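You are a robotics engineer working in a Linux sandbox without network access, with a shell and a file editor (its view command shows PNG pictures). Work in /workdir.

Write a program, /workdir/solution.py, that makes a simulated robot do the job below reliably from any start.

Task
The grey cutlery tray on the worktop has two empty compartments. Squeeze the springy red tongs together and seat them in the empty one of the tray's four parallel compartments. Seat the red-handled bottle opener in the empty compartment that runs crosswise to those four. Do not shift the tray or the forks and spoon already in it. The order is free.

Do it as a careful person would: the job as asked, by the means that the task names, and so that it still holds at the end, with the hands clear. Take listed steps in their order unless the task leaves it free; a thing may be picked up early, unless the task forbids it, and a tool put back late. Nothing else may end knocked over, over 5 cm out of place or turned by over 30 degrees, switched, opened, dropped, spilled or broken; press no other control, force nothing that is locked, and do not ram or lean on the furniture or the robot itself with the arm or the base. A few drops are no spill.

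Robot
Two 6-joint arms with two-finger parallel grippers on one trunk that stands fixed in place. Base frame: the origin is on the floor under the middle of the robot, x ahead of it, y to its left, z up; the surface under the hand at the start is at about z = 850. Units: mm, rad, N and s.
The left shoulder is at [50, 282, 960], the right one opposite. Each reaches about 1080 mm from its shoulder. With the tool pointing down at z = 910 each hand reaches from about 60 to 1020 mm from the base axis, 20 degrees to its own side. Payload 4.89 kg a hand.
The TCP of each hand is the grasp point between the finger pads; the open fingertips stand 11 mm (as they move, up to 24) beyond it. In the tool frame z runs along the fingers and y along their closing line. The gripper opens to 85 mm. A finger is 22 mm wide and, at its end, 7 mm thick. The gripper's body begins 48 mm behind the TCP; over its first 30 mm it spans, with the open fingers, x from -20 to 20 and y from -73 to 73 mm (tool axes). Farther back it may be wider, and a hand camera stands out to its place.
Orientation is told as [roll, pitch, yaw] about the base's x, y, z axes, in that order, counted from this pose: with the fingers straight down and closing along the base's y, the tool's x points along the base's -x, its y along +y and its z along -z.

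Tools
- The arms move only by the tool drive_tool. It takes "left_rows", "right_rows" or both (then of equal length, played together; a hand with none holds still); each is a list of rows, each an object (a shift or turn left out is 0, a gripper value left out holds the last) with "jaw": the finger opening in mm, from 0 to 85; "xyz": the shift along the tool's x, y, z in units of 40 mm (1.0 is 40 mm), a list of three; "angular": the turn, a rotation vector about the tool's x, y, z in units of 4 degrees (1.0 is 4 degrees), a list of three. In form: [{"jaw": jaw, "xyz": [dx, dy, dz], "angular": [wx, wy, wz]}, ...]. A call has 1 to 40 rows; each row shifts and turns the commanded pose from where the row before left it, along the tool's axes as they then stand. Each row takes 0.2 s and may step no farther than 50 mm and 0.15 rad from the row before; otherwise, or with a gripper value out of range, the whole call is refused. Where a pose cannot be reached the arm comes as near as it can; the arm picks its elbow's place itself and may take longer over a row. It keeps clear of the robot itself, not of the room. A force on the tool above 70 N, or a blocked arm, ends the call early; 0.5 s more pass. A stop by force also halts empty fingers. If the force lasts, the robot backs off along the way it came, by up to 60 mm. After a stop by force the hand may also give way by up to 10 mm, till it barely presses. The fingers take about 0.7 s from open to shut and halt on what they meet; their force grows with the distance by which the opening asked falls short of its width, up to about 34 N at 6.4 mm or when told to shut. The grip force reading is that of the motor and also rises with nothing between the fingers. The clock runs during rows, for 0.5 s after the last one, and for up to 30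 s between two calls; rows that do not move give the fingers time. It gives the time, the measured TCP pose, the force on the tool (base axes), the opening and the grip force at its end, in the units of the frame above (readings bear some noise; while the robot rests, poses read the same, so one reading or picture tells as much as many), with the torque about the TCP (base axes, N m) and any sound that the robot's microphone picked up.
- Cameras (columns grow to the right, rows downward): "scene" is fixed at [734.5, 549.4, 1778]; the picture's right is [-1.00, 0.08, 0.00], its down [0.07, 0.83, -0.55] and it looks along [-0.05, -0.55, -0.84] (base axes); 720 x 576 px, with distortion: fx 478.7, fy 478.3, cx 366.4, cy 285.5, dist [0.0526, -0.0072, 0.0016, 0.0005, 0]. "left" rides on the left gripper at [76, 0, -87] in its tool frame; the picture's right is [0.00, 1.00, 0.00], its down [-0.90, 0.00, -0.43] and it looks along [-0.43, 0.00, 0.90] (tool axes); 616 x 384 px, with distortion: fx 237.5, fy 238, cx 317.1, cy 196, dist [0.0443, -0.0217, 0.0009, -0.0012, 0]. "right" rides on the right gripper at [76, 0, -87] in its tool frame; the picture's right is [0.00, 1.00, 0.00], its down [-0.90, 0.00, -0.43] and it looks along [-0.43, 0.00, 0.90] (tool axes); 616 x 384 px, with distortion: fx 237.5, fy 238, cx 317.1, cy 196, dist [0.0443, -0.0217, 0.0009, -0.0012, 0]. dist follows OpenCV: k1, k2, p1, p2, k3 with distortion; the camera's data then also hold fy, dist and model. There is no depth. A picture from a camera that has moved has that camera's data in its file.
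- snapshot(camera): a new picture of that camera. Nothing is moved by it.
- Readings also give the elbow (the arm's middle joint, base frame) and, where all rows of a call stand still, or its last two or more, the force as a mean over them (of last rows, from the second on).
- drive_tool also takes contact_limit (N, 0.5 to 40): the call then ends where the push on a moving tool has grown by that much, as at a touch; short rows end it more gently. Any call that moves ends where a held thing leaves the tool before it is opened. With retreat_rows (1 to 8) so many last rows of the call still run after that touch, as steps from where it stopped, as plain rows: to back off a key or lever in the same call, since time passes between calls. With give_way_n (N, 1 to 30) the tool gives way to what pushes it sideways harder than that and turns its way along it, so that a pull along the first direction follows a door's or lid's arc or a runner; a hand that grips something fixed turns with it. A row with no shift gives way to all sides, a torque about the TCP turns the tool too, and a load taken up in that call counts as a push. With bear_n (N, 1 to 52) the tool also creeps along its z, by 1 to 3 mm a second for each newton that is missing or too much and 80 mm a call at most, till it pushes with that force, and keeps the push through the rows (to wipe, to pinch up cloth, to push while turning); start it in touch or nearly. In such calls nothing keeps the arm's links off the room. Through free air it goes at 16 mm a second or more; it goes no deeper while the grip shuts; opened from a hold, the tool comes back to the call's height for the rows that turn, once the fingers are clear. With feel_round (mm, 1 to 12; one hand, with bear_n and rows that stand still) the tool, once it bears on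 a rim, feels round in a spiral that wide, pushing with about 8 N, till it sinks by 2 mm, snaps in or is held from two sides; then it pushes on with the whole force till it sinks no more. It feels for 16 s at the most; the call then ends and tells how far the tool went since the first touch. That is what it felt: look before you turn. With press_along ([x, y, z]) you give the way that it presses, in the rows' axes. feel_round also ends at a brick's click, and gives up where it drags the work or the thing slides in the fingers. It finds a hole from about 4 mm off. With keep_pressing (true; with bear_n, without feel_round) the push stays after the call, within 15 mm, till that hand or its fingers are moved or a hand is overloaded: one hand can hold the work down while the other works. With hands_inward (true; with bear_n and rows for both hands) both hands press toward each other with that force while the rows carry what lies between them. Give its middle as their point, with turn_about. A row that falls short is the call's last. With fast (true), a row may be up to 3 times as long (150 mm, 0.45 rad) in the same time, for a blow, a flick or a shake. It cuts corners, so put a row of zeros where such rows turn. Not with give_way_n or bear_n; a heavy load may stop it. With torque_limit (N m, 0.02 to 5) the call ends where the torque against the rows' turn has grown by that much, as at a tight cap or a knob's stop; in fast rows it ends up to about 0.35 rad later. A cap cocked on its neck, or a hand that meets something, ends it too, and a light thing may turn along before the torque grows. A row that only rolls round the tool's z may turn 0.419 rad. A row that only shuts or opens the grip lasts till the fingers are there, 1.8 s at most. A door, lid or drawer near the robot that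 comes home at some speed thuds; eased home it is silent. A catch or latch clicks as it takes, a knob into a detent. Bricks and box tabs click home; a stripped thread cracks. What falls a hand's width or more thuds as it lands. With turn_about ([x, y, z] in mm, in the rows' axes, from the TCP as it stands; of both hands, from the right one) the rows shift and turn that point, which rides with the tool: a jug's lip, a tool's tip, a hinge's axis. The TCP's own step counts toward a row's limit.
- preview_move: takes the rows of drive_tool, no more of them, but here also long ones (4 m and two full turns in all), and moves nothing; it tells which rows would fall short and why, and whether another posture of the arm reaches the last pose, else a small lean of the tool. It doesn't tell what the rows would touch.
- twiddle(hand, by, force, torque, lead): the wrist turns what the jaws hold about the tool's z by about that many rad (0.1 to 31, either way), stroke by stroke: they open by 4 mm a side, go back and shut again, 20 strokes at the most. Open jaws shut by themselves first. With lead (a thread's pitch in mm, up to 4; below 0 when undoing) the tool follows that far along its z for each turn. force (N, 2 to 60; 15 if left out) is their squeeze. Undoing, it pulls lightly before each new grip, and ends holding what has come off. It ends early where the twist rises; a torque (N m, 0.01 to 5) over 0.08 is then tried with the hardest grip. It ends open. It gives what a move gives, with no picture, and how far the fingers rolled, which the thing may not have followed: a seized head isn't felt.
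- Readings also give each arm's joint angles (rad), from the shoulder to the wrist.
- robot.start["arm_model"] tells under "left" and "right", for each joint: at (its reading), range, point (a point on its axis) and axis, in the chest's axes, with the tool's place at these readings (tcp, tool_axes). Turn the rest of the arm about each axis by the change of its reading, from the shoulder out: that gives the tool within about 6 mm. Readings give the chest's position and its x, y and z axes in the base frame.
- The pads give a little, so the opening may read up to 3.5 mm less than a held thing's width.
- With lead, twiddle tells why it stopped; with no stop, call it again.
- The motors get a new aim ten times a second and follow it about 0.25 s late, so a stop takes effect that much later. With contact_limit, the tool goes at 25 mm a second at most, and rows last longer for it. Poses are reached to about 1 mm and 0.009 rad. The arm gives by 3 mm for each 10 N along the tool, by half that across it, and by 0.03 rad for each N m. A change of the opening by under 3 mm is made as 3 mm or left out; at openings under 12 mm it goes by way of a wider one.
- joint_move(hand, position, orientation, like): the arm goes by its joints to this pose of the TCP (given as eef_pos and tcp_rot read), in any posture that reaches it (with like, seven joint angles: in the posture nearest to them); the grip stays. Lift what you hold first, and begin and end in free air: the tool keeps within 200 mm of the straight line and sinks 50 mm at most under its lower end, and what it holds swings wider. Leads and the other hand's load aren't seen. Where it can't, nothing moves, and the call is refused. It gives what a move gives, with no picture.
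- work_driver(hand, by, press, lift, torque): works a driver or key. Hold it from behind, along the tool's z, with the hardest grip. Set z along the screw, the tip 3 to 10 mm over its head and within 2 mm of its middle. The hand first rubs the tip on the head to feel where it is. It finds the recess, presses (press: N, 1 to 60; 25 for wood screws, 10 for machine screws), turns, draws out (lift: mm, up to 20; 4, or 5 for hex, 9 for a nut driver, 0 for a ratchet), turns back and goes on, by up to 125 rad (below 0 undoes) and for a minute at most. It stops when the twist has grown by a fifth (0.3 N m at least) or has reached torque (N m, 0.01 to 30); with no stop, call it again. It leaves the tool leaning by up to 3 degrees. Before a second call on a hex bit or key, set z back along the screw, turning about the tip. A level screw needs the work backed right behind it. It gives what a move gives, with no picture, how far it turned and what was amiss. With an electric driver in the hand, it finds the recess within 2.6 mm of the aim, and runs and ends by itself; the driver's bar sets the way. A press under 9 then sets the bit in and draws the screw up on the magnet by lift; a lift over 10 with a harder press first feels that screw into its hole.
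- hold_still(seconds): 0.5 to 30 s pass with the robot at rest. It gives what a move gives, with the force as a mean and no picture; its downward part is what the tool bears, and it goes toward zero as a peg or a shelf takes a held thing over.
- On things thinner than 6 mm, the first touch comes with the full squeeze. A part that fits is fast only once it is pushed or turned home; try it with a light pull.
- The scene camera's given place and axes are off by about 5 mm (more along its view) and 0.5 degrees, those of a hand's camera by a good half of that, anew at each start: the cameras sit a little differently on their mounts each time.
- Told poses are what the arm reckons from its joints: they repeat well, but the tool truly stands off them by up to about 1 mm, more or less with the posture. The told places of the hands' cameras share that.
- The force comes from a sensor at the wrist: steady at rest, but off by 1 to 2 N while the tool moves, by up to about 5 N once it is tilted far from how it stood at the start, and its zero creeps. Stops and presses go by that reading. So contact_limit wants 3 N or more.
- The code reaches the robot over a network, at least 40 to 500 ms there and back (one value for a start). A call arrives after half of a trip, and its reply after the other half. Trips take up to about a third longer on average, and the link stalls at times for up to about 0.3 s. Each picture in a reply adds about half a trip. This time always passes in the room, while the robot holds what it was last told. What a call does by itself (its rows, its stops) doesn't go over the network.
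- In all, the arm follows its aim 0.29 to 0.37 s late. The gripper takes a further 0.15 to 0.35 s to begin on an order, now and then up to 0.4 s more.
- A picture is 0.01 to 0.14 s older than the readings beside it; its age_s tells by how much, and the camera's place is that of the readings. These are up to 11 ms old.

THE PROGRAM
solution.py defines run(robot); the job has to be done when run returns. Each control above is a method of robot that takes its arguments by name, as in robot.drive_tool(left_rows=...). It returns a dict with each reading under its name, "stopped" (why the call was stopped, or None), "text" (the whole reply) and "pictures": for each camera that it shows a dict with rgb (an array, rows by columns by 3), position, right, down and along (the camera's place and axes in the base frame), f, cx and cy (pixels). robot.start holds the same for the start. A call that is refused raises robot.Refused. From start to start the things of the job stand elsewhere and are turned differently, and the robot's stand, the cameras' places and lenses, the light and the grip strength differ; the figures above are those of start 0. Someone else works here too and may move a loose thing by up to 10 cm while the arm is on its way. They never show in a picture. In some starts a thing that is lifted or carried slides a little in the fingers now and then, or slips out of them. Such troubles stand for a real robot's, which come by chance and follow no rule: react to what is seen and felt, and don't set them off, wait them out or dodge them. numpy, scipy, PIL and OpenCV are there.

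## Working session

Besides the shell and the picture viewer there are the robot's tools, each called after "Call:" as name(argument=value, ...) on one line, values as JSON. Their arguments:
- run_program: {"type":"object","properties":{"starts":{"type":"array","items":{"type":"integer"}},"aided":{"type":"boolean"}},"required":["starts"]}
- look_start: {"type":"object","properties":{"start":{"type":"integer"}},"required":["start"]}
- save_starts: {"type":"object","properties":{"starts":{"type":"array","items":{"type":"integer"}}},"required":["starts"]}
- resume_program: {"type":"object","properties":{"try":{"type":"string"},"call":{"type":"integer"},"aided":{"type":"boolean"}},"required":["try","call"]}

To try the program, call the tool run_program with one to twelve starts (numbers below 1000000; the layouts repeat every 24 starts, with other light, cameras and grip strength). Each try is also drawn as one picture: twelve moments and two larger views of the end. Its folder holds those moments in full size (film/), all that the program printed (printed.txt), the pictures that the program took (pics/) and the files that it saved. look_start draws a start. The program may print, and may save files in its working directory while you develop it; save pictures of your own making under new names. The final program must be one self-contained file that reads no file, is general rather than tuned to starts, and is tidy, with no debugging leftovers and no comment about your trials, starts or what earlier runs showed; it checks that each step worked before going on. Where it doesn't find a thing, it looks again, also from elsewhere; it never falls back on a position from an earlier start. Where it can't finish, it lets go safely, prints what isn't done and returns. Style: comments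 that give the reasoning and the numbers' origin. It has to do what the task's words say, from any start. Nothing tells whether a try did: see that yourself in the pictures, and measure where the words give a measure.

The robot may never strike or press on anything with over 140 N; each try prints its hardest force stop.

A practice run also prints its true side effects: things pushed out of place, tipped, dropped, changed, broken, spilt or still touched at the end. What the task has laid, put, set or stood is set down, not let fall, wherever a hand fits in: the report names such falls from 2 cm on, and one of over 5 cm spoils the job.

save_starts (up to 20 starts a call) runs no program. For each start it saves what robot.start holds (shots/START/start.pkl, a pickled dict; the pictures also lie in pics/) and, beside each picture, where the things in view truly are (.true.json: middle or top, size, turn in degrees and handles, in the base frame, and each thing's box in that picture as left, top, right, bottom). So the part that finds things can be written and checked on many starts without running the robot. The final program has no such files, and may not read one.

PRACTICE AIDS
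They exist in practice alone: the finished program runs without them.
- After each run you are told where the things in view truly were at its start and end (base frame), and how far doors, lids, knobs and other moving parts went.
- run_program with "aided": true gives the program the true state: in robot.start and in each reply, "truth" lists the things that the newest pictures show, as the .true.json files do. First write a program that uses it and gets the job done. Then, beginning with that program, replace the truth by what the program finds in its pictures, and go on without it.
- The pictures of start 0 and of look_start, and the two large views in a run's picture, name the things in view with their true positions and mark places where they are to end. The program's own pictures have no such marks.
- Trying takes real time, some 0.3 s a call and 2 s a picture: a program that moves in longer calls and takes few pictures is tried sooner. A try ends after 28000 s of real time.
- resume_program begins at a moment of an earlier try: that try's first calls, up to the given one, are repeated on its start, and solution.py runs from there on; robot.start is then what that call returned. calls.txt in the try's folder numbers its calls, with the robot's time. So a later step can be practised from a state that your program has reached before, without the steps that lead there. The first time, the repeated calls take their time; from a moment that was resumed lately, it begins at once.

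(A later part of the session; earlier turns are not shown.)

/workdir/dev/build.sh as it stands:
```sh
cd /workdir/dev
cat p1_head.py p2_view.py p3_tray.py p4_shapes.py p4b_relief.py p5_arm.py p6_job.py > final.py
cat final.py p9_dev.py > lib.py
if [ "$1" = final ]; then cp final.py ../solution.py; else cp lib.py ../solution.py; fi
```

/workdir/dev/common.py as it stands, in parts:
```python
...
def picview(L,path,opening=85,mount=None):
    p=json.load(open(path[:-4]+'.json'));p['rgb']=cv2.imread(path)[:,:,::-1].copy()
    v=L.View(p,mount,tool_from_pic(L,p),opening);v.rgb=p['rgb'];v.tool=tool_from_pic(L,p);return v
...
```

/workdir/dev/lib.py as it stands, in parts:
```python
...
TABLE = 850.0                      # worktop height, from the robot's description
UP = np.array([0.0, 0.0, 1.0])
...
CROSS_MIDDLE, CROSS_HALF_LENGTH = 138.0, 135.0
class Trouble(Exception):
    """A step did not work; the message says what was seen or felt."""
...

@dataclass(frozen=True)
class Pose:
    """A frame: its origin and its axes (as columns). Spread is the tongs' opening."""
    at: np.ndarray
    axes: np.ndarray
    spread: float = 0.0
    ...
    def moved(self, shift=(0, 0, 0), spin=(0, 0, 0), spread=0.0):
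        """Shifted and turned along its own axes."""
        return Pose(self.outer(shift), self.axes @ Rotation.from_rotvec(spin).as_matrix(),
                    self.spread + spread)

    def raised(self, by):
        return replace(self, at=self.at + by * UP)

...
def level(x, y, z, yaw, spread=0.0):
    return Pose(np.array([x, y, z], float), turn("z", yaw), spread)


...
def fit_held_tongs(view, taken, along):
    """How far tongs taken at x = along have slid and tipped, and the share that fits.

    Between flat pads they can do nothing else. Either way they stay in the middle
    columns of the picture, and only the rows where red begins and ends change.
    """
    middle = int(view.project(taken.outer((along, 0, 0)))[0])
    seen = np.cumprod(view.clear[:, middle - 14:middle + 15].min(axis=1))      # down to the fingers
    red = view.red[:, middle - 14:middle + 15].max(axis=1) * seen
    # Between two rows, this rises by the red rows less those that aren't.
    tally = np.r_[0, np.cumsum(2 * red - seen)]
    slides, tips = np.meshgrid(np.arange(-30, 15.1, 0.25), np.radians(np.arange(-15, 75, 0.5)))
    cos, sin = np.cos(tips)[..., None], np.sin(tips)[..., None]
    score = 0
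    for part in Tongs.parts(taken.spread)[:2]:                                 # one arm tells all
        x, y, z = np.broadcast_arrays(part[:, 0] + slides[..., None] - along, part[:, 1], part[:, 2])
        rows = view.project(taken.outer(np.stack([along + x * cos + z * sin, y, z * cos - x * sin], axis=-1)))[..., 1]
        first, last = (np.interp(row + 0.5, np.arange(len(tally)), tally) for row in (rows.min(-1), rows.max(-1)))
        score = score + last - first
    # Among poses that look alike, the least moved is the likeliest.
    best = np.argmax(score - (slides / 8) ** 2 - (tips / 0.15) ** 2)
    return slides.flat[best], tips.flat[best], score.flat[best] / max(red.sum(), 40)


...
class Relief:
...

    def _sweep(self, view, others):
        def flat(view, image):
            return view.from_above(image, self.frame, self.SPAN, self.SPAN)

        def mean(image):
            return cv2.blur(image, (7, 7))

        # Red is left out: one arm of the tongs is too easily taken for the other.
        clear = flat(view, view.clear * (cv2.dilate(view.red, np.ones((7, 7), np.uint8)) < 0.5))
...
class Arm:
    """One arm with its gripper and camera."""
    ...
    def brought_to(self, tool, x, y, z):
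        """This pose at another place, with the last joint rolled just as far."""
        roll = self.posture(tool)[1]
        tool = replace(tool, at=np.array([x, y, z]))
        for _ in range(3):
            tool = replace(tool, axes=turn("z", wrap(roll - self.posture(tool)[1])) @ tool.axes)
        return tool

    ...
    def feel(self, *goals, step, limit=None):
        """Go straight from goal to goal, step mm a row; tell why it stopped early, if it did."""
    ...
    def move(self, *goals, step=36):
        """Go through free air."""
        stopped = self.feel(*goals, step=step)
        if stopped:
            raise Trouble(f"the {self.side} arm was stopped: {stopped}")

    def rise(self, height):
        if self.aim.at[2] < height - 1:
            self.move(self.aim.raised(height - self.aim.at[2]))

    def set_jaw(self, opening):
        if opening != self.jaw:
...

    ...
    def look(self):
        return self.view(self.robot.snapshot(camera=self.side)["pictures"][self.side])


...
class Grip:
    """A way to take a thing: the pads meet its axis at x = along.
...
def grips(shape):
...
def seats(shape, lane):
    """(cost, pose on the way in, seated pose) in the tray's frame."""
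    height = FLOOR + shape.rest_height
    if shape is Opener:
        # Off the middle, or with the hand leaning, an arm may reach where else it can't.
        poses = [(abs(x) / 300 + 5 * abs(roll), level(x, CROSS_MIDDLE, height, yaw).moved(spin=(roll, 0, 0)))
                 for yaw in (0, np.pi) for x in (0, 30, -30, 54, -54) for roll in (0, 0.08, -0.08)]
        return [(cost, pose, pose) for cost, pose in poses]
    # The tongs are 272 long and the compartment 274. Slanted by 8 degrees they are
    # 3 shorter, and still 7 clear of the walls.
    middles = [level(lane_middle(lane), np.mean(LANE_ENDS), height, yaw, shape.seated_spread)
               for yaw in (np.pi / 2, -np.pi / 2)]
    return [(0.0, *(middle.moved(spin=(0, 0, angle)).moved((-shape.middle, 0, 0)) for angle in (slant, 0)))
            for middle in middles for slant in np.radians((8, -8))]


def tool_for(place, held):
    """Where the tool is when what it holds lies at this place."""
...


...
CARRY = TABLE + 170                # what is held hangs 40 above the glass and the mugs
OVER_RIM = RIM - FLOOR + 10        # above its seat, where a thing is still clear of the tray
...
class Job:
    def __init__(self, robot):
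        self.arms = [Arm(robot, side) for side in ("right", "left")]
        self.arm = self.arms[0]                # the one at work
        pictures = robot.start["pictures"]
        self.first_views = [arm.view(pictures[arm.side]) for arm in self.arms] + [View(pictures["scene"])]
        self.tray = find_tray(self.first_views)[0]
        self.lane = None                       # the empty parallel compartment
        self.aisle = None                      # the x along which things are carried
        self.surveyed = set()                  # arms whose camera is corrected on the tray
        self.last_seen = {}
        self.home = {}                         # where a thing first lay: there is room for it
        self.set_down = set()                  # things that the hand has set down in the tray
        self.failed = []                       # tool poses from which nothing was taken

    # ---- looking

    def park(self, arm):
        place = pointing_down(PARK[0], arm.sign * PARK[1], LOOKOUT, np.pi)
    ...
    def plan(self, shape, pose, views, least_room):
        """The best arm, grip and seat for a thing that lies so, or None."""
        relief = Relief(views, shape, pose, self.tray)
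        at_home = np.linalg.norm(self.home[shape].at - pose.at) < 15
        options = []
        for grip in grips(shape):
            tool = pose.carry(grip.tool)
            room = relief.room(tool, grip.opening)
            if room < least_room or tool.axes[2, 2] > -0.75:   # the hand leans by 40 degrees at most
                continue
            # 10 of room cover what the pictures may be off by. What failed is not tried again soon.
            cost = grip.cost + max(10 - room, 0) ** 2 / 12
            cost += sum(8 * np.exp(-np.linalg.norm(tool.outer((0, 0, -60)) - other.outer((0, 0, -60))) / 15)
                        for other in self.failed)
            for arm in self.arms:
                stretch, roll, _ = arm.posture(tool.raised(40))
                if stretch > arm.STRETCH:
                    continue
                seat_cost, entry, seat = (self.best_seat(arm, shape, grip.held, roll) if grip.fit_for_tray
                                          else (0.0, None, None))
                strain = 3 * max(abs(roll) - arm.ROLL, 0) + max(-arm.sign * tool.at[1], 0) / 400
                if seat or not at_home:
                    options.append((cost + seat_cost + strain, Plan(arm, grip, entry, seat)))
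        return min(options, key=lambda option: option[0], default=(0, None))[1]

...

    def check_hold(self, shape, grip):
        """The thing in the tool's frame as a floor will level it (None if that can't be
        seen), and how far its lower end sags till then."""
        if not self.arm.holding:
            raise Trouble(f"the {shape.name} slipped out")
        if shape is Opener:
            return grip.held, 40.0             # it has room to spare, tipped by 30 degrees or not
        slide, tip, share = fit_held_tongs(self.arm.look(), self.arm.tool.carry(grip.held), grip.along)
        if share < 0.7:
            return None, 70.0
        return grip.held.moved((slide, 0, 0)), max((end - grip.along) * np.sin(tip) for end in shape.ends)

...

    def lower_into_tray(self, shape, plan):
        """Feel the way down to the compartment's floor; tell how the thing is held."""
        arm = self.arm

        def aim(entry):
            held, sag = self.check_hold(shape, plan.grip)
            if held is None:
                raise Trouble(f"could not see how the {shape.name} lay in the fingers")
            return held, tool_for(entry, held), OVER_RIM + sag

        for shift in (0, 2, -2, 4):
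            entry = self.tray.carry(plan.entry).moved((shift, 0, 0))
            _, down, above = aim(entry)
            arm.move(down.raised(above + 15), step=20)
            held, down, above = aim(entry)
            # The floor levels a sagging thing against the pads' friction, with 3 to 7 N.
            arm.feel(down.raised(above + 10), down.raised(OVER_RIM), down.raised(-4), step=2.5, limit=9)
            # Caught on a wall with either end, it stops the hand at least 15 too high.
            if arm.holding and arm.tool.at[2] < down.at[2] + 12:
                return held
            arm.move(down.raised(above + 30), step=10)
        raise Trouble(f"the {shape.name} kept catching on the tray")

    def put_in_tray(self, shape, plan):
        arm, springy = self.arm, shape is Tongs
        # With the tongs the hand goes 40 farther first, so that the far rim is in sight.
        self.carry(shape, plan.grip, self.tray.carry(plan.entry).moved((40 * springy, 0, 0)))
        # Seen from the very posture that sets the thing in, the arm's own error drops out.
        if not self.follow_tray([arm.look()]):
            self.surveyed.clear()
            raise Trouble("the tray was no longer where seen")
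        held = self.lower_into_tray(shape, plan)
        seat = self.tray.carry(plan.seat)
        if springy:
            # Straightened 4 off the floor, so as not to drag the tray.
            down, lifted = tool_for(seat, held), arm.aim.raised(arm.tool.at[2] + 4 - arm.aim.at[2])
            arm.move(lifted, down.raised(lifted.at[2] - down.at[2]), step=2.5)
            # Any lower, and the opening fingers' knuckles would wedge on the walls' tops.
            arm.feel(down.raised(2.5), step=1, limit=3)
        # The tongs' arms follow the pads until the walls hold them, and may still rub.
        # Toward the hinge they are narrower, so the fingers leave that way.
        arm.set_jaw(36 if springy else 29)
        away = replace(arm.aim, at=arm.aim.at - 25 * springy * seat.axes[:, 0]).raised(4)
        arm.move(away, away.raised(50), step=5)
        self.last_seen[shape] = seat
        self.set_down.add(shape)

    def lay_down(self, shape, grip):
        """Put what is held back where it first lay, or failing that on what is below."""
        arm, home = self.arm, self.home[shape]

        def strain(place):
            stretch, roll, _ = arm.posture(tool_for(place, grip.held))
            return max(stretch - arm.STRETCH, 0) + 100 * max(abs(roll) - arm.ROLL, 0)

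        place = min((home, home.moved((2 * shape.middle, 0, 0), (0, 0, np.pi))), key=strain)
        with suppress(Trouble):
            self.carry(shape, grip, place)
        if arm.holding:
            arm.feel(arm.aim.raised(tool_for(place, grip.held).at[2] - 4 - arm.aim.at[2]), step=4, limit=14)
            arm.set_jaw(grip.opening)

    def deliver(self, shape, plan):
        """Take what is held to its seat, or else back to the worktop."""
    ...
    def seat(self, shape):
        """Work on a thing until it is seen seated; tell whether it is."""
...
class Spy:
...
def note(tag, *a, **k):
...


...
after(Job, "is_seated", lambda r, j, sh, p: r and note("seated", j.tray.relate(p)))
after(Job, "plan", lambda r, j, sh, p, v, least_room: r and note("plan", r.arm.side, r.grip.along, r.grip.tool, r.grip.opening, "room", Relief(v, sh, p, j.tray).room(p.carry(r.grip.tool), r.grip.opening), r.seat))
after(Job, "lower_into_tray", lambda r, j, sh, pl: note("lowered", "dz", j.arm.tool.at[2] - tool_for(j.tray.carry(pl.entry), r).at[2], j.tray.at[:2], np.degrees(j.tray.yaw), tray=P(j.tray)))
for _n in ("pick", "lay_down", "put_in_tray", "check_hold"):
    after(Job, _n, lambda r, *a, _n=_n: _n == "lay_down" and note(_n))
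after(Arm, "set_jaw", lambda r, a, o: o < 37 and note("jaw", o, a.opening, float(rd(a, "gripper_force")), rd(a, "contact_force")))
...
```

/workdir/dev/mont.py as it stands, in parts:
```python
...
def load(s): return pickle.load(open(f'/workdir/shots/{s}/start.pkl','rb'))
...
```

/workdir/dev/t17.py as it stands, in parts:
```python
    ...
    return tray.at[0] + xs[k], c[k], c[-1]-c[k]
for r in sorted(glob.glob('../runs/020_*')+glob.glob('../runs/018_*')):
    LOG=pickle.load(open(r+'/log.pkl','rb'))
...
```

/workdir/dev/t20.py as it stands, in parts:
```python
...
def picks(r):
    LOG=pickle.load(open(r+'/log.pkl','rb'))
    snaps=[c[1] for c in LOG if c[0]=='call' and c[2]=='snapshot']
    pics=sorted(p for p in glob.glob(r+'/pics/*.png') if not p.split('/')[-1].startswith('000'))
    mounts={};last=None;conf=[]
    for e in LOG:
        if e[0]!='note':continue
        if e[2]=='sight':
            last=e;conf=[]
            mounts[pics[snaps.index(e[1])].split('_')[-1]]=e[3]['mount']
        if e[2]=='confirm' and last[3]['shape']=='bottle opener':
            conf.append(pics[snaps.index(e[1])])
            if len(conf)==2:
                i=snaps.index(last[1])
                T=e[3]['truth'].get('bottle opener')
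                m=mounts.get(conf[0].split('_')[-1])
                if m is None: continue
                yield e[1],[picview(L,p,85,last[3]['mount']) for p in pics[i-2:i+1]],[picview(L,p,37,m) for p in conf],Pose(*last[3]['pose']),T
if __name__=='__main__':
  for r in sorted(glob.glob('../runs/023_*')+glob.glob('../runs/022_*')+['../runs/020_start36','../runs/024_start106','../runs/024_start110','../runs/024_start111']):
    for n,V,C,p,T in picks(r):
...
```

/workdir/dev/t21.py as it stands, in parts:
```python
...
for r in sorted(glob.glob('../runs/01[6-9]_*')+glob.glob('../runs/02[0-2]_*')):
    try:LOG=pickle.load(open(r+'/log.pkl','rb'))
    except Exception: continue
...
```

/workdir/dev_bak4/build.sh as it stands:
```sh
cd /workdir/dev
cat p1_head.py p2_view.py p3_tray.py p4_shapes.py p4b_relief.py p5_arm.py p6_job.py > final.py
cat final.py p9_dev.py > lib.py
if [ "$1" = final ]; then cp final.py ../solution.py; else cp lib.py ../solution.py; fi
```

```bash
cd /workdir/dev; python - <<'E'
p=open('p4_shapes.py').read()
p=p.replace("""    # Among poses that look alike, the least moved is the likeliest.
    best = np.argmax(score - (slides / 8) ** 2 - (tips / 0.15) ** 2)
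""","""    # Among poses that look alike, the least moved is the likeliest.
    best = np.argmax(score - 3 * np.log1p((slides / 14) ** 2) - 3 * np.log1p((tips / 0.26) ** 2))
""")
open('p4_shapes.py','w').write(p)

p=open('p4b_relief.py').read()
p=p.replace("""    def _sweep(self""","""    def top(self, start, end, reach):
        \"\"\"The height of the tallest thing within reach of the straight way between two places.\"\"\"
        away = KDTree(np.linspace(start[:2], end[:2], 20)).query(self.points[:, :2])[0]
        return self.points[away < reach, 2].max(initial=TABLE)

    def _sweep(self""")
open('p4b_relief.py','w').write(p)

p=open('p6_job.py').read()
def sub(a,b):
    global p
    assert p.count(a)==1,a
    p=p.replace(a,b)
sub("""        poses = [(abs(x) / 300 + 5 * abs(roll), level(x, CROSS_MIDDLE, height, yaw).moved(spin=(roll, 0, 0)))
                 for yaw in (0, np.pi) for x in (0, 30, -30, 54, -54) for roll in (0, 0.08, -0.08)]
""","""        # At 54 it is 11 from the end wall, which a slide in the fingers may use up.
        poses = [((x / 70) ** 2 + 5 * abs(roll), level(x, CROSS_MIDDLE, height, yaw).moved(spin=(roll, 0, 0)))
                 for yaw in (0, np.pi) for x in (0, 25, -25, 42, -42, 54, -54) for roll in (0, 0.08, -0.08)]
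""")
sub("""@dataclass(frozen=True)
class Plan:
    arm: Arm
    grip: Grip
""","""def sag(shape, grip, tip):
    \"\"\"How far the lower end hangs down when the thing has tipped in the fingers by this angle.\"\"\"
    return max((end - grip.along) * np.sin(tip) for end in shape.ends)


@dataclass(frozen=True)
class Plan:
    arm: Arm
    grip: Grip
    lift: float                                # the hand's height on its way to the aisle
""")
sub("""        self.failed = []                       # tool poses from which nothing was taken
""","""        self.failed = []                       # tool poses from which nothing was taken
        # Tongs that have tipped by 15 degrees scrape 9 along the tray's floor as it levels
        # them. Tipped farther they would drag the tray, so they are taken anew.
        self.most_tip = 0.26
""")
sub("""        options = []
        for grip in grips(shape):
""","""        lift = CARRY
        if shape is Opener:
            # No higher than need be, so that it can't fall far: the TCP, 27 above its underside,
            # takes it 40 over what is near. The tongs swing wider than the relief is seen.
            lift = relief.top(pose.at, (self.aisle, pose.at[1]), reach=110) + 27 + 40
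        options = []
        for grip in grips(shape):
""")
sub("Plan(arm, grip, entry, seat)","Plan(arm, grip, lift, entry, seat)")
a=p.index("    def check_hold");b=p.index("    def lower_into_tray")
p=p[:a]+'''    def check_hold(self, shape, grip, for_tray):
        """The thing in the tool's frame as a floor will level it, and its tip till then."""
        if not self.arm.holding:
            raise Trouble(f"the {shape.name} slipped out")
        if shape is Opener:
            return grip.held, 0.5              # hidden by the fingers; 30 degrees are allowed for
        slide, tip, share = fit_held_tongs(self.arm.look(), self.arm.tool.carry(grip.held), grip.along)
        if for_tray and share < 0.7:
            raise Trouble("could not see how the tongs lay in the fingers")
        if for_tray and abs(tip) > self.most_tip:
            self.most_tip += 0.15              # if they keep tipping, more is put up with
            raise Trouble("the tongs tipped in the fingers")
        # They can't hang steeper than 1 rad, where their hinge meets the gripper's body.
        return (grip.held, 1.0) if share < 0.7 else (grip.held.moved((slide, 0, 0)), tip)

    def carry(self, shape, grip, place, lift=CARRY, for_tray=False):
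        """Bring the thing above a place: to the aisle, round, and along the aisle."""
        arm = self.arm
        goal = tool_for(place, grip.held)
        front, aside = self.aisle, arm.aim.at[1]

        def allowance():
            return sag(shape, grip, self.check_hold(shape, grip, for_tray)[1]) * (shape is Tongs)

        arm.rise(lift)
        height = max(lift, arm.aim.at[2]) + allowance()
        arm.move(arm.aim.raised(height - arm.aim.at[2]), arm.brought_to(arm.aim, front, aside, height),
                 arm.brought_to(goal, front, aside, height))
        height = CARRY + allowance()
        arm.move(arm.brought_to(goal, front, aside, height), arm.brought_to(goal, front, goal.at[1], height),
                 goal.raised(height - goal.at[2]))

'''+p[b:]
sub("""            held, sag = self.check_hold(shape, plan.grip)
            if held is None:
                raise Trouble(f"could not see how the {shape.name} lay in the fingers")
            return held, tool_for(entry, held), OVER_RIM + sag
""","""            held, tip = self.check_hold(shape, plan.grip, for_tray=True)
            return held, tool_for(entry, held), OVER_RIM + sag(shape, plan.grip, tip)
""")
sub("""        self.carry(shape, plan.grip, self.tray.carry(plan.entry).moved((40 * springy, 0, 0)))
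""","""        beyond = self.tray.carry(plan.entry).moved((40 * springy, 0, 0))
        self.carry(shape, plan.grip, beyond, plan.lift, for_tray=True)
""")
sub("""        if arm.holding:
            arm.feel(arm.aim.raised(tool_for(place, grip.held).at[2] - 4 - arm.aim.at[2]), step=4, limit=14)
            arm.set_jaw(grip.opening)
""","""        if not arm.holding:
            return
        down = arm.aim.raised(tool_for(place, grip.held).at[2] - arm.aim.at[2])
        # What hangs in the fingers comes down on its end, and would stick there if pressed
        # straight on. So the hand swings down about that end, from a little too steep.
        ahead, lever = arm.aim.carry(grip.held).axes[:, 0], 0.9 * (shape.ends[1] - grip.along)
        tip = self.check_hold(shape, grip, for_tray=False)[1]
        swing = [replace(down, at=down.at + lever * ((1 - np.cos(angle)) * ahead + np.sin(angle) * UP))
                 for angle in np.linspace(max(tip, 0) + 0.3, 0, 8)]
        arm.feel(swing[0].raised(arm.aim.at[2] - swing[0].at[2]), *swing, down.raised(-4), step=4, limit=14)
        arm.set_jaw(grip.opening)
""")
sub("height = max(lift, arm.aim.at[2]) + allowance()","height = lift + allowance()")
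open('p6_job.py','w').write(p)
E
sh build.sh
cat > t22.py <<'E'
import sys,glob,time
import lib as L
from lib import *
from common import picview
for r in sorted(glob.glob('../runs/020_*')+glob.glob('../runs/022_*')+glob.glob('../runs/023_*')+glob.glob('../runs/024_*')):
    LOG=pickle.load(open(r+'/log.pkl','rb'))
    snaps=[c[1] for c in LOG if c[0]=='call' and c[2]=='snapshot']
    pics=sorted(p for p in glob.glob(r+'/pics/*.png') if not p.split('/')[-1].startswith('000'))
    for e in LOG:
        if e[0]=='note' and e[2]=='sight': m=e[3]['mount']
        if e[0]=='note' and e[2]=='held':
            s,tp,sh=fit_held_tongs(picview(L,pics[snaps.index(e[1])],12.7,m),Pose(*e[3]['taken']),98.)
            T=e[3]['truth'].get('tongs',{});o=e[3]['r']
            if abs(s-o[0])>0.6 or abs(tp-o[1])>0.03: print(r[8:],e[1],'old %.1f %.0f %.2f'%(o[0],np.degrees(o[1]),o[2]),'new %.1f %.0f %.2f'%(s,np.degrees(tp),sh),T.get('tilt'))
E
python t22.py; rm -f notes.txt
```

```text
020_start40 29 old -1.2 29 0.95 new -0.5 30 0.96 29
023_start0 49 old 1.5 -6 0.68 new -3.0 58 0.94 56
023_start0 52 old 1.0 -6 0.67 new -3.5 58 0.93 55
023_start0 54 old 0.2 -6 0.66 new -4.2 58 0.93 56
024_start106 24 old -4.0 42 0.94 new -2.8 42 0.94 None
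024_start106 27 old 5.0 -2 0.62 new -11.5 53 0.95 None
024_start106 28 old 5.2 -1 0.62 new -12.2 52 0.95 None
024_start106 30 old -2.8 -9 0.57 new -18.0 58 0.93 None
```

```bash
cd /workdir/dev; cat r2.py; sed -n 1,3p ../runs/024_start111/notes.txt | cut -c1-100
```

```text
def run(robot):
    robot = Spy(robot)
    a = Arm(robot, "right")
    def show(tag):
        d = robot.hold_still(seconds=1.0)
        T = {t["name"]: t for t in robot.snapshot(camera="scene").get("truth", []) if "centre" in t}
        print(tag, d["right_eef_pos"], d["right_grip_width"], d["right_gripper_force"], d["right_mean force"], d["right_moment"], [(T[k]["centre"], T[k]["yaw"]) for k in ("tongs", "cutlery tray") if k in T])
    show("start")
    base = a.aim
    for dz in (1, 2, 3, 4, 6):
        a.move(base.raised(dz), step=1); show(f"up {dz}")
    top = a.aim
    for dx in (3, 6, 10, 15, 25):
        a.move(replace(top, at=top.at - (dx, 0, 0)), step=3); show(f"back {dx}")
8 t19 survey right [711.0 -19.8] -89.93 3 575.99 [1.9 -0.0 3.0] [-0.191 0.299 0.111]
14 t32 sight ton [599.8 -187.9 865.0][0.0 0.0 -98.6] 0.99 
14 t32 tray 3 True [711.1 -19.0] -89.93 None
```

```bash
cd /workdir/dev; cat > r5.py <<'E'

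def run(robot):
    robot = Spy(robot)
    job = object.__new__(Job)
    job.arms = [Arm(robot, s) for s in ("right", "left")]
    arm = job.arm = job.arms[0]
    arm.jaw = 0
    far = arm.tool.at[2] > 1100
    if far:
        job.tray, job.aisle, home, m = level(760.3, -69.5, 0, np.radians(-89.98)), 625, level(643.8, -603.7, 865, np.radians(136.2)), [-3.1, .3, -.3, -.037, .308, .034]
    else:
        job.tray, job.aisle, home, m = level(711, -19.8, 0, np.radians(-89.93)), 576, level(599.8, -187.9, 865, np.radians(-98.6)), [1.9, 0, 3, -.191, .299, .111]
    arm.mount[:] = np.r_[m[:3], np.radians(m[3:])]
    job.lane, job.surveyed, job.last_seen, job.home, job.set_down, job.failed, job.most_tip = 3, {arm}, {}, {Tongs: home}, set(), [], 0.26
    job.first_views = [arm.look()]
    job.deliver(Tongs, Plan(arm, Grip(Tongs, 98.0, 0, 0.3, 0, True), CARRY))
    note("laid", arm.tool.at, [t for t in robot.snapshot(camera="right")["truth"] if t["name"] == "tongs"][0]["centre"])
    print(job.seat(Tongs))
    print(open("notes.txt").read())
E
cat lib.py r5.py > ../solution.py
```

```text
(no output)
```

Call:
resume_program(try="024_start106", call=25, aided=true)

```text
start 106: the program crashed; ended at 74 s after 6 calls; force stops 0; side effects: tongs is still touched; tongs/arm is still touched; picture: runs/027_start106/film.png
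truly, at the start (base frame, mm): tongs middle [541.0, -527.0, 865.0], turned 136.0 degrees; cutlery tray top [727.0, -172.0, 854.0], turned -90.0 degrees; bottle opener middle [541.0, 202.0, 862.0], turned 112.0 degrees; cutlery tray top [898.0, -70.0, 854.0], turned -90.0 degrees; fork middle [715.0, 46.0, 865.0], turned 0.0 degrees; fork middle [737.0, 18.0, 865.0], turned 0.0 degrees; fork middle [709.0, -50.0, 865.0], turned 0.0 degrees; fork middle [745.0, -22.0, 865.0], turned 0.0 degrees; cutlery tray middle [760.0, -70.0, 875.0], turned -90.0 degrees; spoon middle [715.0, -103.0, 863.0], turned 2.0 degrees; cereal bowl middle [810.0, 220.0, 884.0], turned -90.0 degrees; tumbler middle [765.0, -390.0, 896.0], turned -90.0 degrees; sponge middle [780.0, 380.0, 866.0]
truly, at the end (base frame, mm): tongs middle [568.0, -529.0, 1096.0], turned 124.0 degrees; cutlery tray top [727.0, -172.0, 854.0], turned -90.0 degrees; bottle opener middle [541.0, 202.0, 862.0], turned 112.0 degrees; cutlery tray top [898.0, -70.0, 854.0], turned -90.0 degrees; mug middle [775.0, -560.0, 897.0], turned -110.0 degrees; tumbler middle [765.0, -390.0, 896.0], turned -90.0 degrees; mug middle [780.0, -740.0, 897.0], turned -75.0 degrees; toaster browning dial middle [872.0, -450.0, 888.0], turned to 100.0 degrees (shut 0.0, open 250.0); sponge middle [780.0, 380.0, 866.0]; slice of bread middle [759.0, 610.0, 863.0]; side plate middle [760.0, 610.0, 860.0], turned -90.0 degrees; toaster cancel button middle [875.0, -390.0, 888.0], slid to -0.0 (shut 0.0, open 2.0)
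truly, parts that move: toaster cancel button slides from 0 (shut) to 2 (open) mm: -0 at the start, -0 to -0 on the way, -0 at the end; toaster lever slides from 0 (shut) to 76 (open) mm: -0 at the start, -0 to -0 on the way, -0 at the end; toaster browning dial turns from 0 (shut) to 250 (open) degrees: 100 at the start, 100 to 100 on the way, 100 at the end
Traceback (most recent call last):
  File "solution.py", line 1333, in run
    job.deliver(Tongs, Plan(arm, Grip(Tongs, 98.0, 0, 0.3, 0, True), CARRY))
    ~~~~~~~~~~~^^^^^^^^^^^^^^^^^^^^^^^^^^^^^^^^^^^^^^^^^^^^^^^^^^^^^^^^^^^^^
  File "solution.py", line 1184, in deliver
    self.lay_down(shape, plan.grip)
    ~~~~~~~~~~~~~^^^^^^^^^^^^^^^^^^
  File "solution.py", line 1278, in new
    r = old(*a, **k)
  File "solution.py", line 1170, in lay_down
    tip = self.check_hold(shape, grip, for_tray=False)[1]
          ~~~~~~~~~~~~~~~^^^^^^^^^^^^^^^^^^^^^^^^^^^^^
  File "solution.py", line 1284, in new
    show(r, *a, **k)
    ~~~~^^^^^^^^^^^^
TypeError: <lambda>() got an unexpected keyword argument 'for_tray'
```

Call:
resume_program(try="024_start111", call=41, aided=true)

```text
start 111: the program crashed; ended at 111 s after 6 calls; force stops 0; side effects: tongs is still touched; tongs/arm is still touched; picture: runs/028_start111/film.png
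truly, at the start (base frame, mm): tongs middle [594.0, -315.0, 865.0], turned -99.0 degrees; cutlery tray top [677.0, -122.0, 854.0], turned -90.0 degrees; bottle opener middle [560.0, 363.0, 862.0], turned 170.0 degrees; cutlery tray top [848.0, -20.0, 854.0], turned -90.0 degrees; fork middle [665.0, 96.0, 865.0], turned 0.0 degrees; fork middle [687.0, 68.0, 865.0], turned 0.0 degrees; cereal bowl middle [760.0, 270.0, 884.0], turned -90.0 degrees; tumbler middle [715.0, -340.0, 896.0], turned -90.0 degrees; fork middle [659.0, 0.0, 865.0], turned 0.0 degrees; fork middle [695.0, 28.0, 865.0], turned 0.0 degrees; spoon middle [665.0, -53.0, 863.0], turned 2.0 degrees; cutlery tray middle [710.0, -20.0, 875.0], turned -90.0 degrees; sponge middle [730.0, 430.0, 866.0]; toaster cancel button middle [825.0, -340.0, 888.0], slid to -0.0 (shut 0.0, open 2.0)
truly, at the end (base frame, mm): tongs middle [580.0, -310.0, 1069.0], turned -107.0 degrees; cutlery tray top [677.0, -122.0, 854.0], turned -90.0 degrees; bottle opener middle [560.0, 363.0, 862.0], turned 170.0 degrees; cutlery tray top [848.0, -20.0, 854.0], turned -90.0 degrees; tumbler middle [715.0, -340.0, 896.0], turned -90.0 degrees; toaster cancel button middle [825.0, -340.0, 888.0], slid to -0.0 (shut 0.0, open 2.0); mug middle [725.0, -510.0, 897.0], turned -110.0 degrees; toaster browning dial middle [821.0, -400.0, 888.0], turned to 100.0 degrees (shut 0.0, open 250.0); spoon middle [665.0, -53.0, 863.0], turned 2.0 degrees; sponge middle [730.0, 430.0, 866.0]; cutlery tray middle [710.0, -20.0, 875.0], turned -90.0 degrees; toaster lever middle [931.0, -370.0, 976.0], slid to -0.0 (shut 0.0, open 76.0); fork middle [659.0, 0.0, 865.0], turned 0.0 degrees; slice of bread middle [709.0, 660.0, 863.0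]; side plate middle [710.0, 660.0, 860.0], turned -90.0 degrees; fork middle [695.0, 28.0, 865.0], turned 0.0 degrees
truly, parts that move: toaster cancel button slides from 0 (shut) to 2 (open) mm: -0 at the start, -0 to -0 on the way, -0 at the end; toaster browning dial turns from 0 (shut) to 250 (open) degrees: 100 at the start, 100 to 100 on the way, 100 at the end; toaster lever slides from 0 (shut) to 76 (open) mm: -0 at the start, -0 to -0 on the way, -0 at the end; top right drawer slides from 0 (shut) to 400 (open) mm: 0 at the start, 0 to 0 on the way, 0 at the end
Traceback (most recent call last):
  File "solution.py", line 1333, in run
    job.deliver(Tongs, Plan(arm, Grip(Tongs, 98.0, 0, 0.3, 0, True), CARRY))
    ~~~~~~~~~~~^^^^^^^^^^^^^^^^^^^^^^^^^^^^^^^^^^^^^^^^^^^^^^^^^^^^^^^^^^^^^
  File "solution.py", line 1184, in deliver
    self.lay_down(shape, plan.grip)
    ~~~~~~~~~~~~~^^^^^^^^^^^^^^^^^^
  File "solution.py", line 1278, in new
    r = old(*a, **k)
  File "solution.py", line 1170, in lay_down
    tip = self.check_hold(shape, grip, for_tray=False)[1]
          ~~~~~~~~~~~~~~~^^^^^^^^^^^^^^^^^^^^^^^^^^^^^
  File "solution.py", line 1284, in new
    show(r, *a, **k)
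    ~~~~^^^^^^^^^^^^
TypeError: <lambda>() got an unexpected keyword argument 'for_tray'
```

```bash
cd /workdir/dev; sed -i 's/lambda r, \*a, _n=_n:/lambda r, *a, _n=_n, **k:/; s/r.grip.opening, "room"/r.grip.opening, "lift", r.lift, "room"/' p9_dev.py; sh build.sh; sed -i '/print(open/d' r5.py; cat lib.py r5.py > ../solution.py
```

```text
(no output)
```

Call:
resume_program(try="024_start106", call=25, aided=true)

```text
start 106: the program ran to its end; ended at 184 s after 47 calls; force stops 0; side effects: none; picture: runs/029_start106/film.png
truly, at the start (base frame, mm): tongs middle [541.0, -527.0, 865.0], turned 136.0 degrees; cutlery tray top [727.0, -172.0, 854.0], turned -90.0 degrees; bottle opener middle [541.0, 202.0, 862.0], turned 112.0 degrees; cutlery tray top [898.0, -70.0, 854.0], turned -90.0 degrees; fork middle [715.0, 46.0, 865.0], turned 0.0 degrees; fork middle [737.0, 18.0, 865.0], turned 0.0 degrees; fork middle [709.0, -50.0, 865.0], turned 0.0 degrees; fork middle [745.0, -22.0, 865.0], turned 0.0 degrees; cutlery tray middle [760.0, -70.0, 875.0], turned -90.0 degrees; spoon middle [715.0, -103.0, 863.0], turned 2.0 degrees; cereal bowl middle [810.0, 220.0, 884.0], turned -90.0 degrees; tumbler middle [765.0, -390.0, 896.0], turned -90.0 degrees; sponge middle [780.0, 380.0, 866.0]
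truly, at the end (base frame, mm): tongs middle [727.0, -182.0, 869.0], turned 177.0 degrees; cutlery tray top [727.0, -172.0, 854.0], turned -90.0 degrees; bottle opener middle [541.0, 202.0, 862.0], turned 112.0 degrees; cutlery tray top [898.0, -70.0, 854.0], turned -90.0 degrees; spoon middle [715.0, -103.0, 863.0], turned 2.0 degrees; cutlery tray middle [760.0, -70.0, 875.0], turned -90.0 degrees; fork middle [709.0, -50.0, 865.0], turned 0.0 degrees; fork middle [745.0, -22.0, 865.0], turned 0.0 degrees; fork middle [737.0, 18.0, 865.0], turned 0.0 degrees; tumbler middle [765.0, -390.0, 896.0], turned -90.0 degrees; fork middle [715.0, 46.0, 865.0], turned 0.0 degrees; toaster lever middle [981.0, -420.0, 976.0], slid to -0.0 (shut 0.0, open 76.0); toaster browning dial middle [872.0, -450.0, 888.0], turned to 100.0 degrees (shut 0.0, open 250.0); teapot lid middle [1091.0, -64.0, 979.0], turned -82.0 degrees; toaster middle [1012.0, -420.0, 945.0], turned -90.0 degrees; sponge middle [780.0, 380.0, 866.0]
truly, parts that move: toaster cancel button slides from 0 (shut) to 2 (open) mm: -0 at the start, -0 to -0 on the way, -0 at the end; toaster lever slides from 0 (shut) to 76 (open) mm: -0 at the start, -0 to -0 on the way, -0 at the end; toaster browning dial turns from 0 (shut) to 250 (open) degrees: 100 at the start, 100 to 100 on the way, 100 at the end; top right drawer slides from 0 (shut) to 400 (open) mm: 0 at the start, 0 to 0 on the way, 0 at the end; kettle switch turns from 0 (shut) to 14 (open) degrees: 0 at the start, 0 to 0 on the way, 0 at the end
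True
```

Call:
resume_program(try="024_start111", call=41, aided=true)

```text
start 111: the program ran to its end; ended at 392 s after 115 calls; force stops 0; side effects: none; picture: runs/030_start111/film.png
truly, at the start (base frame, mm): tongs middle [594.0, -315.0, 865.0], turned -99.0 degrees; cutlery tray top [677.0, -122.0, 854.0], turned -90.0 degrees; bottle opener middle [560.0, 363.0, 862.0], turned 170.0 degrees; cutlery tray top [848.0, -20.0, 854.0], turned -90.0 degrees; fork middle [665.0, 96.0, 865.0], turned 0.0 degrees; fork middle [687.0, 68.0, 865.0], turned 0.0 degrees; cereal bowl middle [760.0, 270.0, 884.0], turned -90.0 degrees; tumbler middle [715.0, -340.0, 896.0], turned -90.0 degrees; fork middle [659.0, 0.0, 865.0], turned 0.0 degrees; fork middle [695.0, 28.0, 865.0], turned 0.0 degrees; spoon middle [665.0, -53.0, 863.0], turned 2.0 degrees; cutlery tray middle [710.0, -20.0, 875.0], turned -90.0 degrees; sponge middle [730.0, 430.0, 866.0]; toaster cancel button middle [825.0, -340.0, 888.0], slid to -0.0 (shut 0.0, open 2.0)
truly, at the end (base frame, mm): tongs middle [677.0, -131.0, 869.0], turned 177.0 degrees; cutlery tray top [677.0, -122.0, 854.0], turned -90.0 degrees; bottle opener middle [560.0, 363.0, 862.0], turned 170.0 degrees; cutlery tray top [848.0, -20.0, 854.0], turned -90.0 degrees; spoon middle [665.0, -53.0, 863.0], turned 2.0 degrees; cutlery tray middle [710.0, -20.0, 875.0], turned -90.0 degrees; fork middle [659.0, 0.0, 865.0], turned 0.0 degrees; fork middle [695.0, 28.0, 865.0], turned 0.0 degrees; fork middle [687.0, 68.0, 865.0], turned 0.0 degrees; tumbler middle [715.0, -340.0, 896.0], turned -90.0 degrees; fork middle [665.0, 96.0, 865.0], turned 0.0 degrees; sponge middle [730.0,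 430.0, 866.0]; toaster lever middle [931.0, -370.0, 976.0], slid to -0.0 (shut 0.0, open 76.0); toaster browning dial middle [821.0, -400.0, 888.0], turned to 100.0 degrees (shut 0.0, open 250.0); teapot lid middle [1040.0, -14.0, 979.0], turned -82.0 degrees; slice of bread middle [709.0, 660.0, 863.0]
truly, parts that move: toaster cancel button slides from 0 (shut) to 2 (open) mm: -0 at the start, -0 to -0 on the way, -0 at the end; toaster browning dial turns from 0 (shut) to 250 (open) degrees: 100 at the start, 100 to 100 on the way, 100 at the end; top right drawer slides from 0 (shut) to 400 (open) mm: 0 at the start, 0 to 0 on the way, 0 at the end; toaster lever slides from 0 (shut) to 76 (open) mm: -0 at the start, -0 to -0 on the way, -0 at the end
Looking again: the tongs tipped in the fingers.
Looking again: the right arm was stopped: stopped in row 4 (right hand): the held thing left the tool; the commanded pose is now the measured one.
True
```

```bash
cd /workdir/runs; for r in 029_start106 030_start111; do echo == $r; sed 's/stopped in row/r/' $r/notes.txt | cut -c1-140 | head -12; done
```

```text
== 029_start106
2 t67 held -2.50 42.00 0.95 T[700.0, -167.0, 1089.0] 162.0 41
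4 t69 held -3.25 41.00 0.97 T[601.0, -167.0, 1090.0] 165.0 41
6 t74 held -4.00 41.50 0.95 T[560.0, -521.0, 1088.0] 126.0 41
10 t98 lay_down 
11 t98 laid [575.9 -539.1 881.9] 545.00 -530.00 865.00
19 t114 sight ton [649.1 -603.8 865.0][0.0 0.0 137.9] 0.96 T[545.0, -530.0, 865.0] 138.0 0
19 t114 tray 3 True [762.5 -70.5] -89.87 760.00 -70.00 875.00
19 t114 plan right 98.00 [92.7 0.0 17.3][180.0 -17.2 0.0] 54 lift 1020.00 room 76.83 [102.0 93.0 869.0][0.0 0.0 -90.0]s-0.033
22 t127 confirm [-0.437 -0.335] -0.06
24 t133 confirm [1.1 -0.3] 0.02
25 t136 jaw 0 12.70 33.60 [0.500 -0.100 -0.300]
27 t138 held 0.00 -1.50 0.99 T[556.0, -516.0, 1002.0] 130.0 0
== 030_start111
2 t105 held 2.25 29.50 0.96 T[522.0, -325.0, 989.0] -93.0 29
4 t109 held 2.00 29.50 0.96 T[569.0, -323.0, 1068.0] -108.0 30
6 t111 held 2.25 29.50 0.96 T[580.0, -310.0, 1068.0] -107.0 30
9 t131 lay_down 
10 t131 laid [586.3 -278.3 879.4] 596.00 -313.00 865.00
18 t145 sight ton [600.9 -185.2 865.0][0.0 0.0 -98.3] 0.99 T[596.0, -313.0, 865.0] -98.0 0
18 t145 tray 3 True [710.8 -19.0] -89.91 710.00 -20.00 875.00
18 t145 plan right 98.00 [92.7 0.0 17.3][180.0 -17.2 0.0] 54 lift 1020.00 room 30.48 [102.0 93.0 869.0][0.0 0.0 -90.0]s-0.033
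21 t160 confirm [-0.353 -0.258] 0.03
23 t166 confirm [1.9 -0.4] 0.04
24 t169 jaw 0 12.80 33.50 [0.4 -0.6 2.8]
26 t171 held 1.25 28.00 0.96 T[581.0, -305.0, 986.0] -107.0 28
```

```bash
cd /workdir/dev; sh build.sh; cp -r /workdir/dev /workdir/dev_bak5
```

```text
(no output)
```

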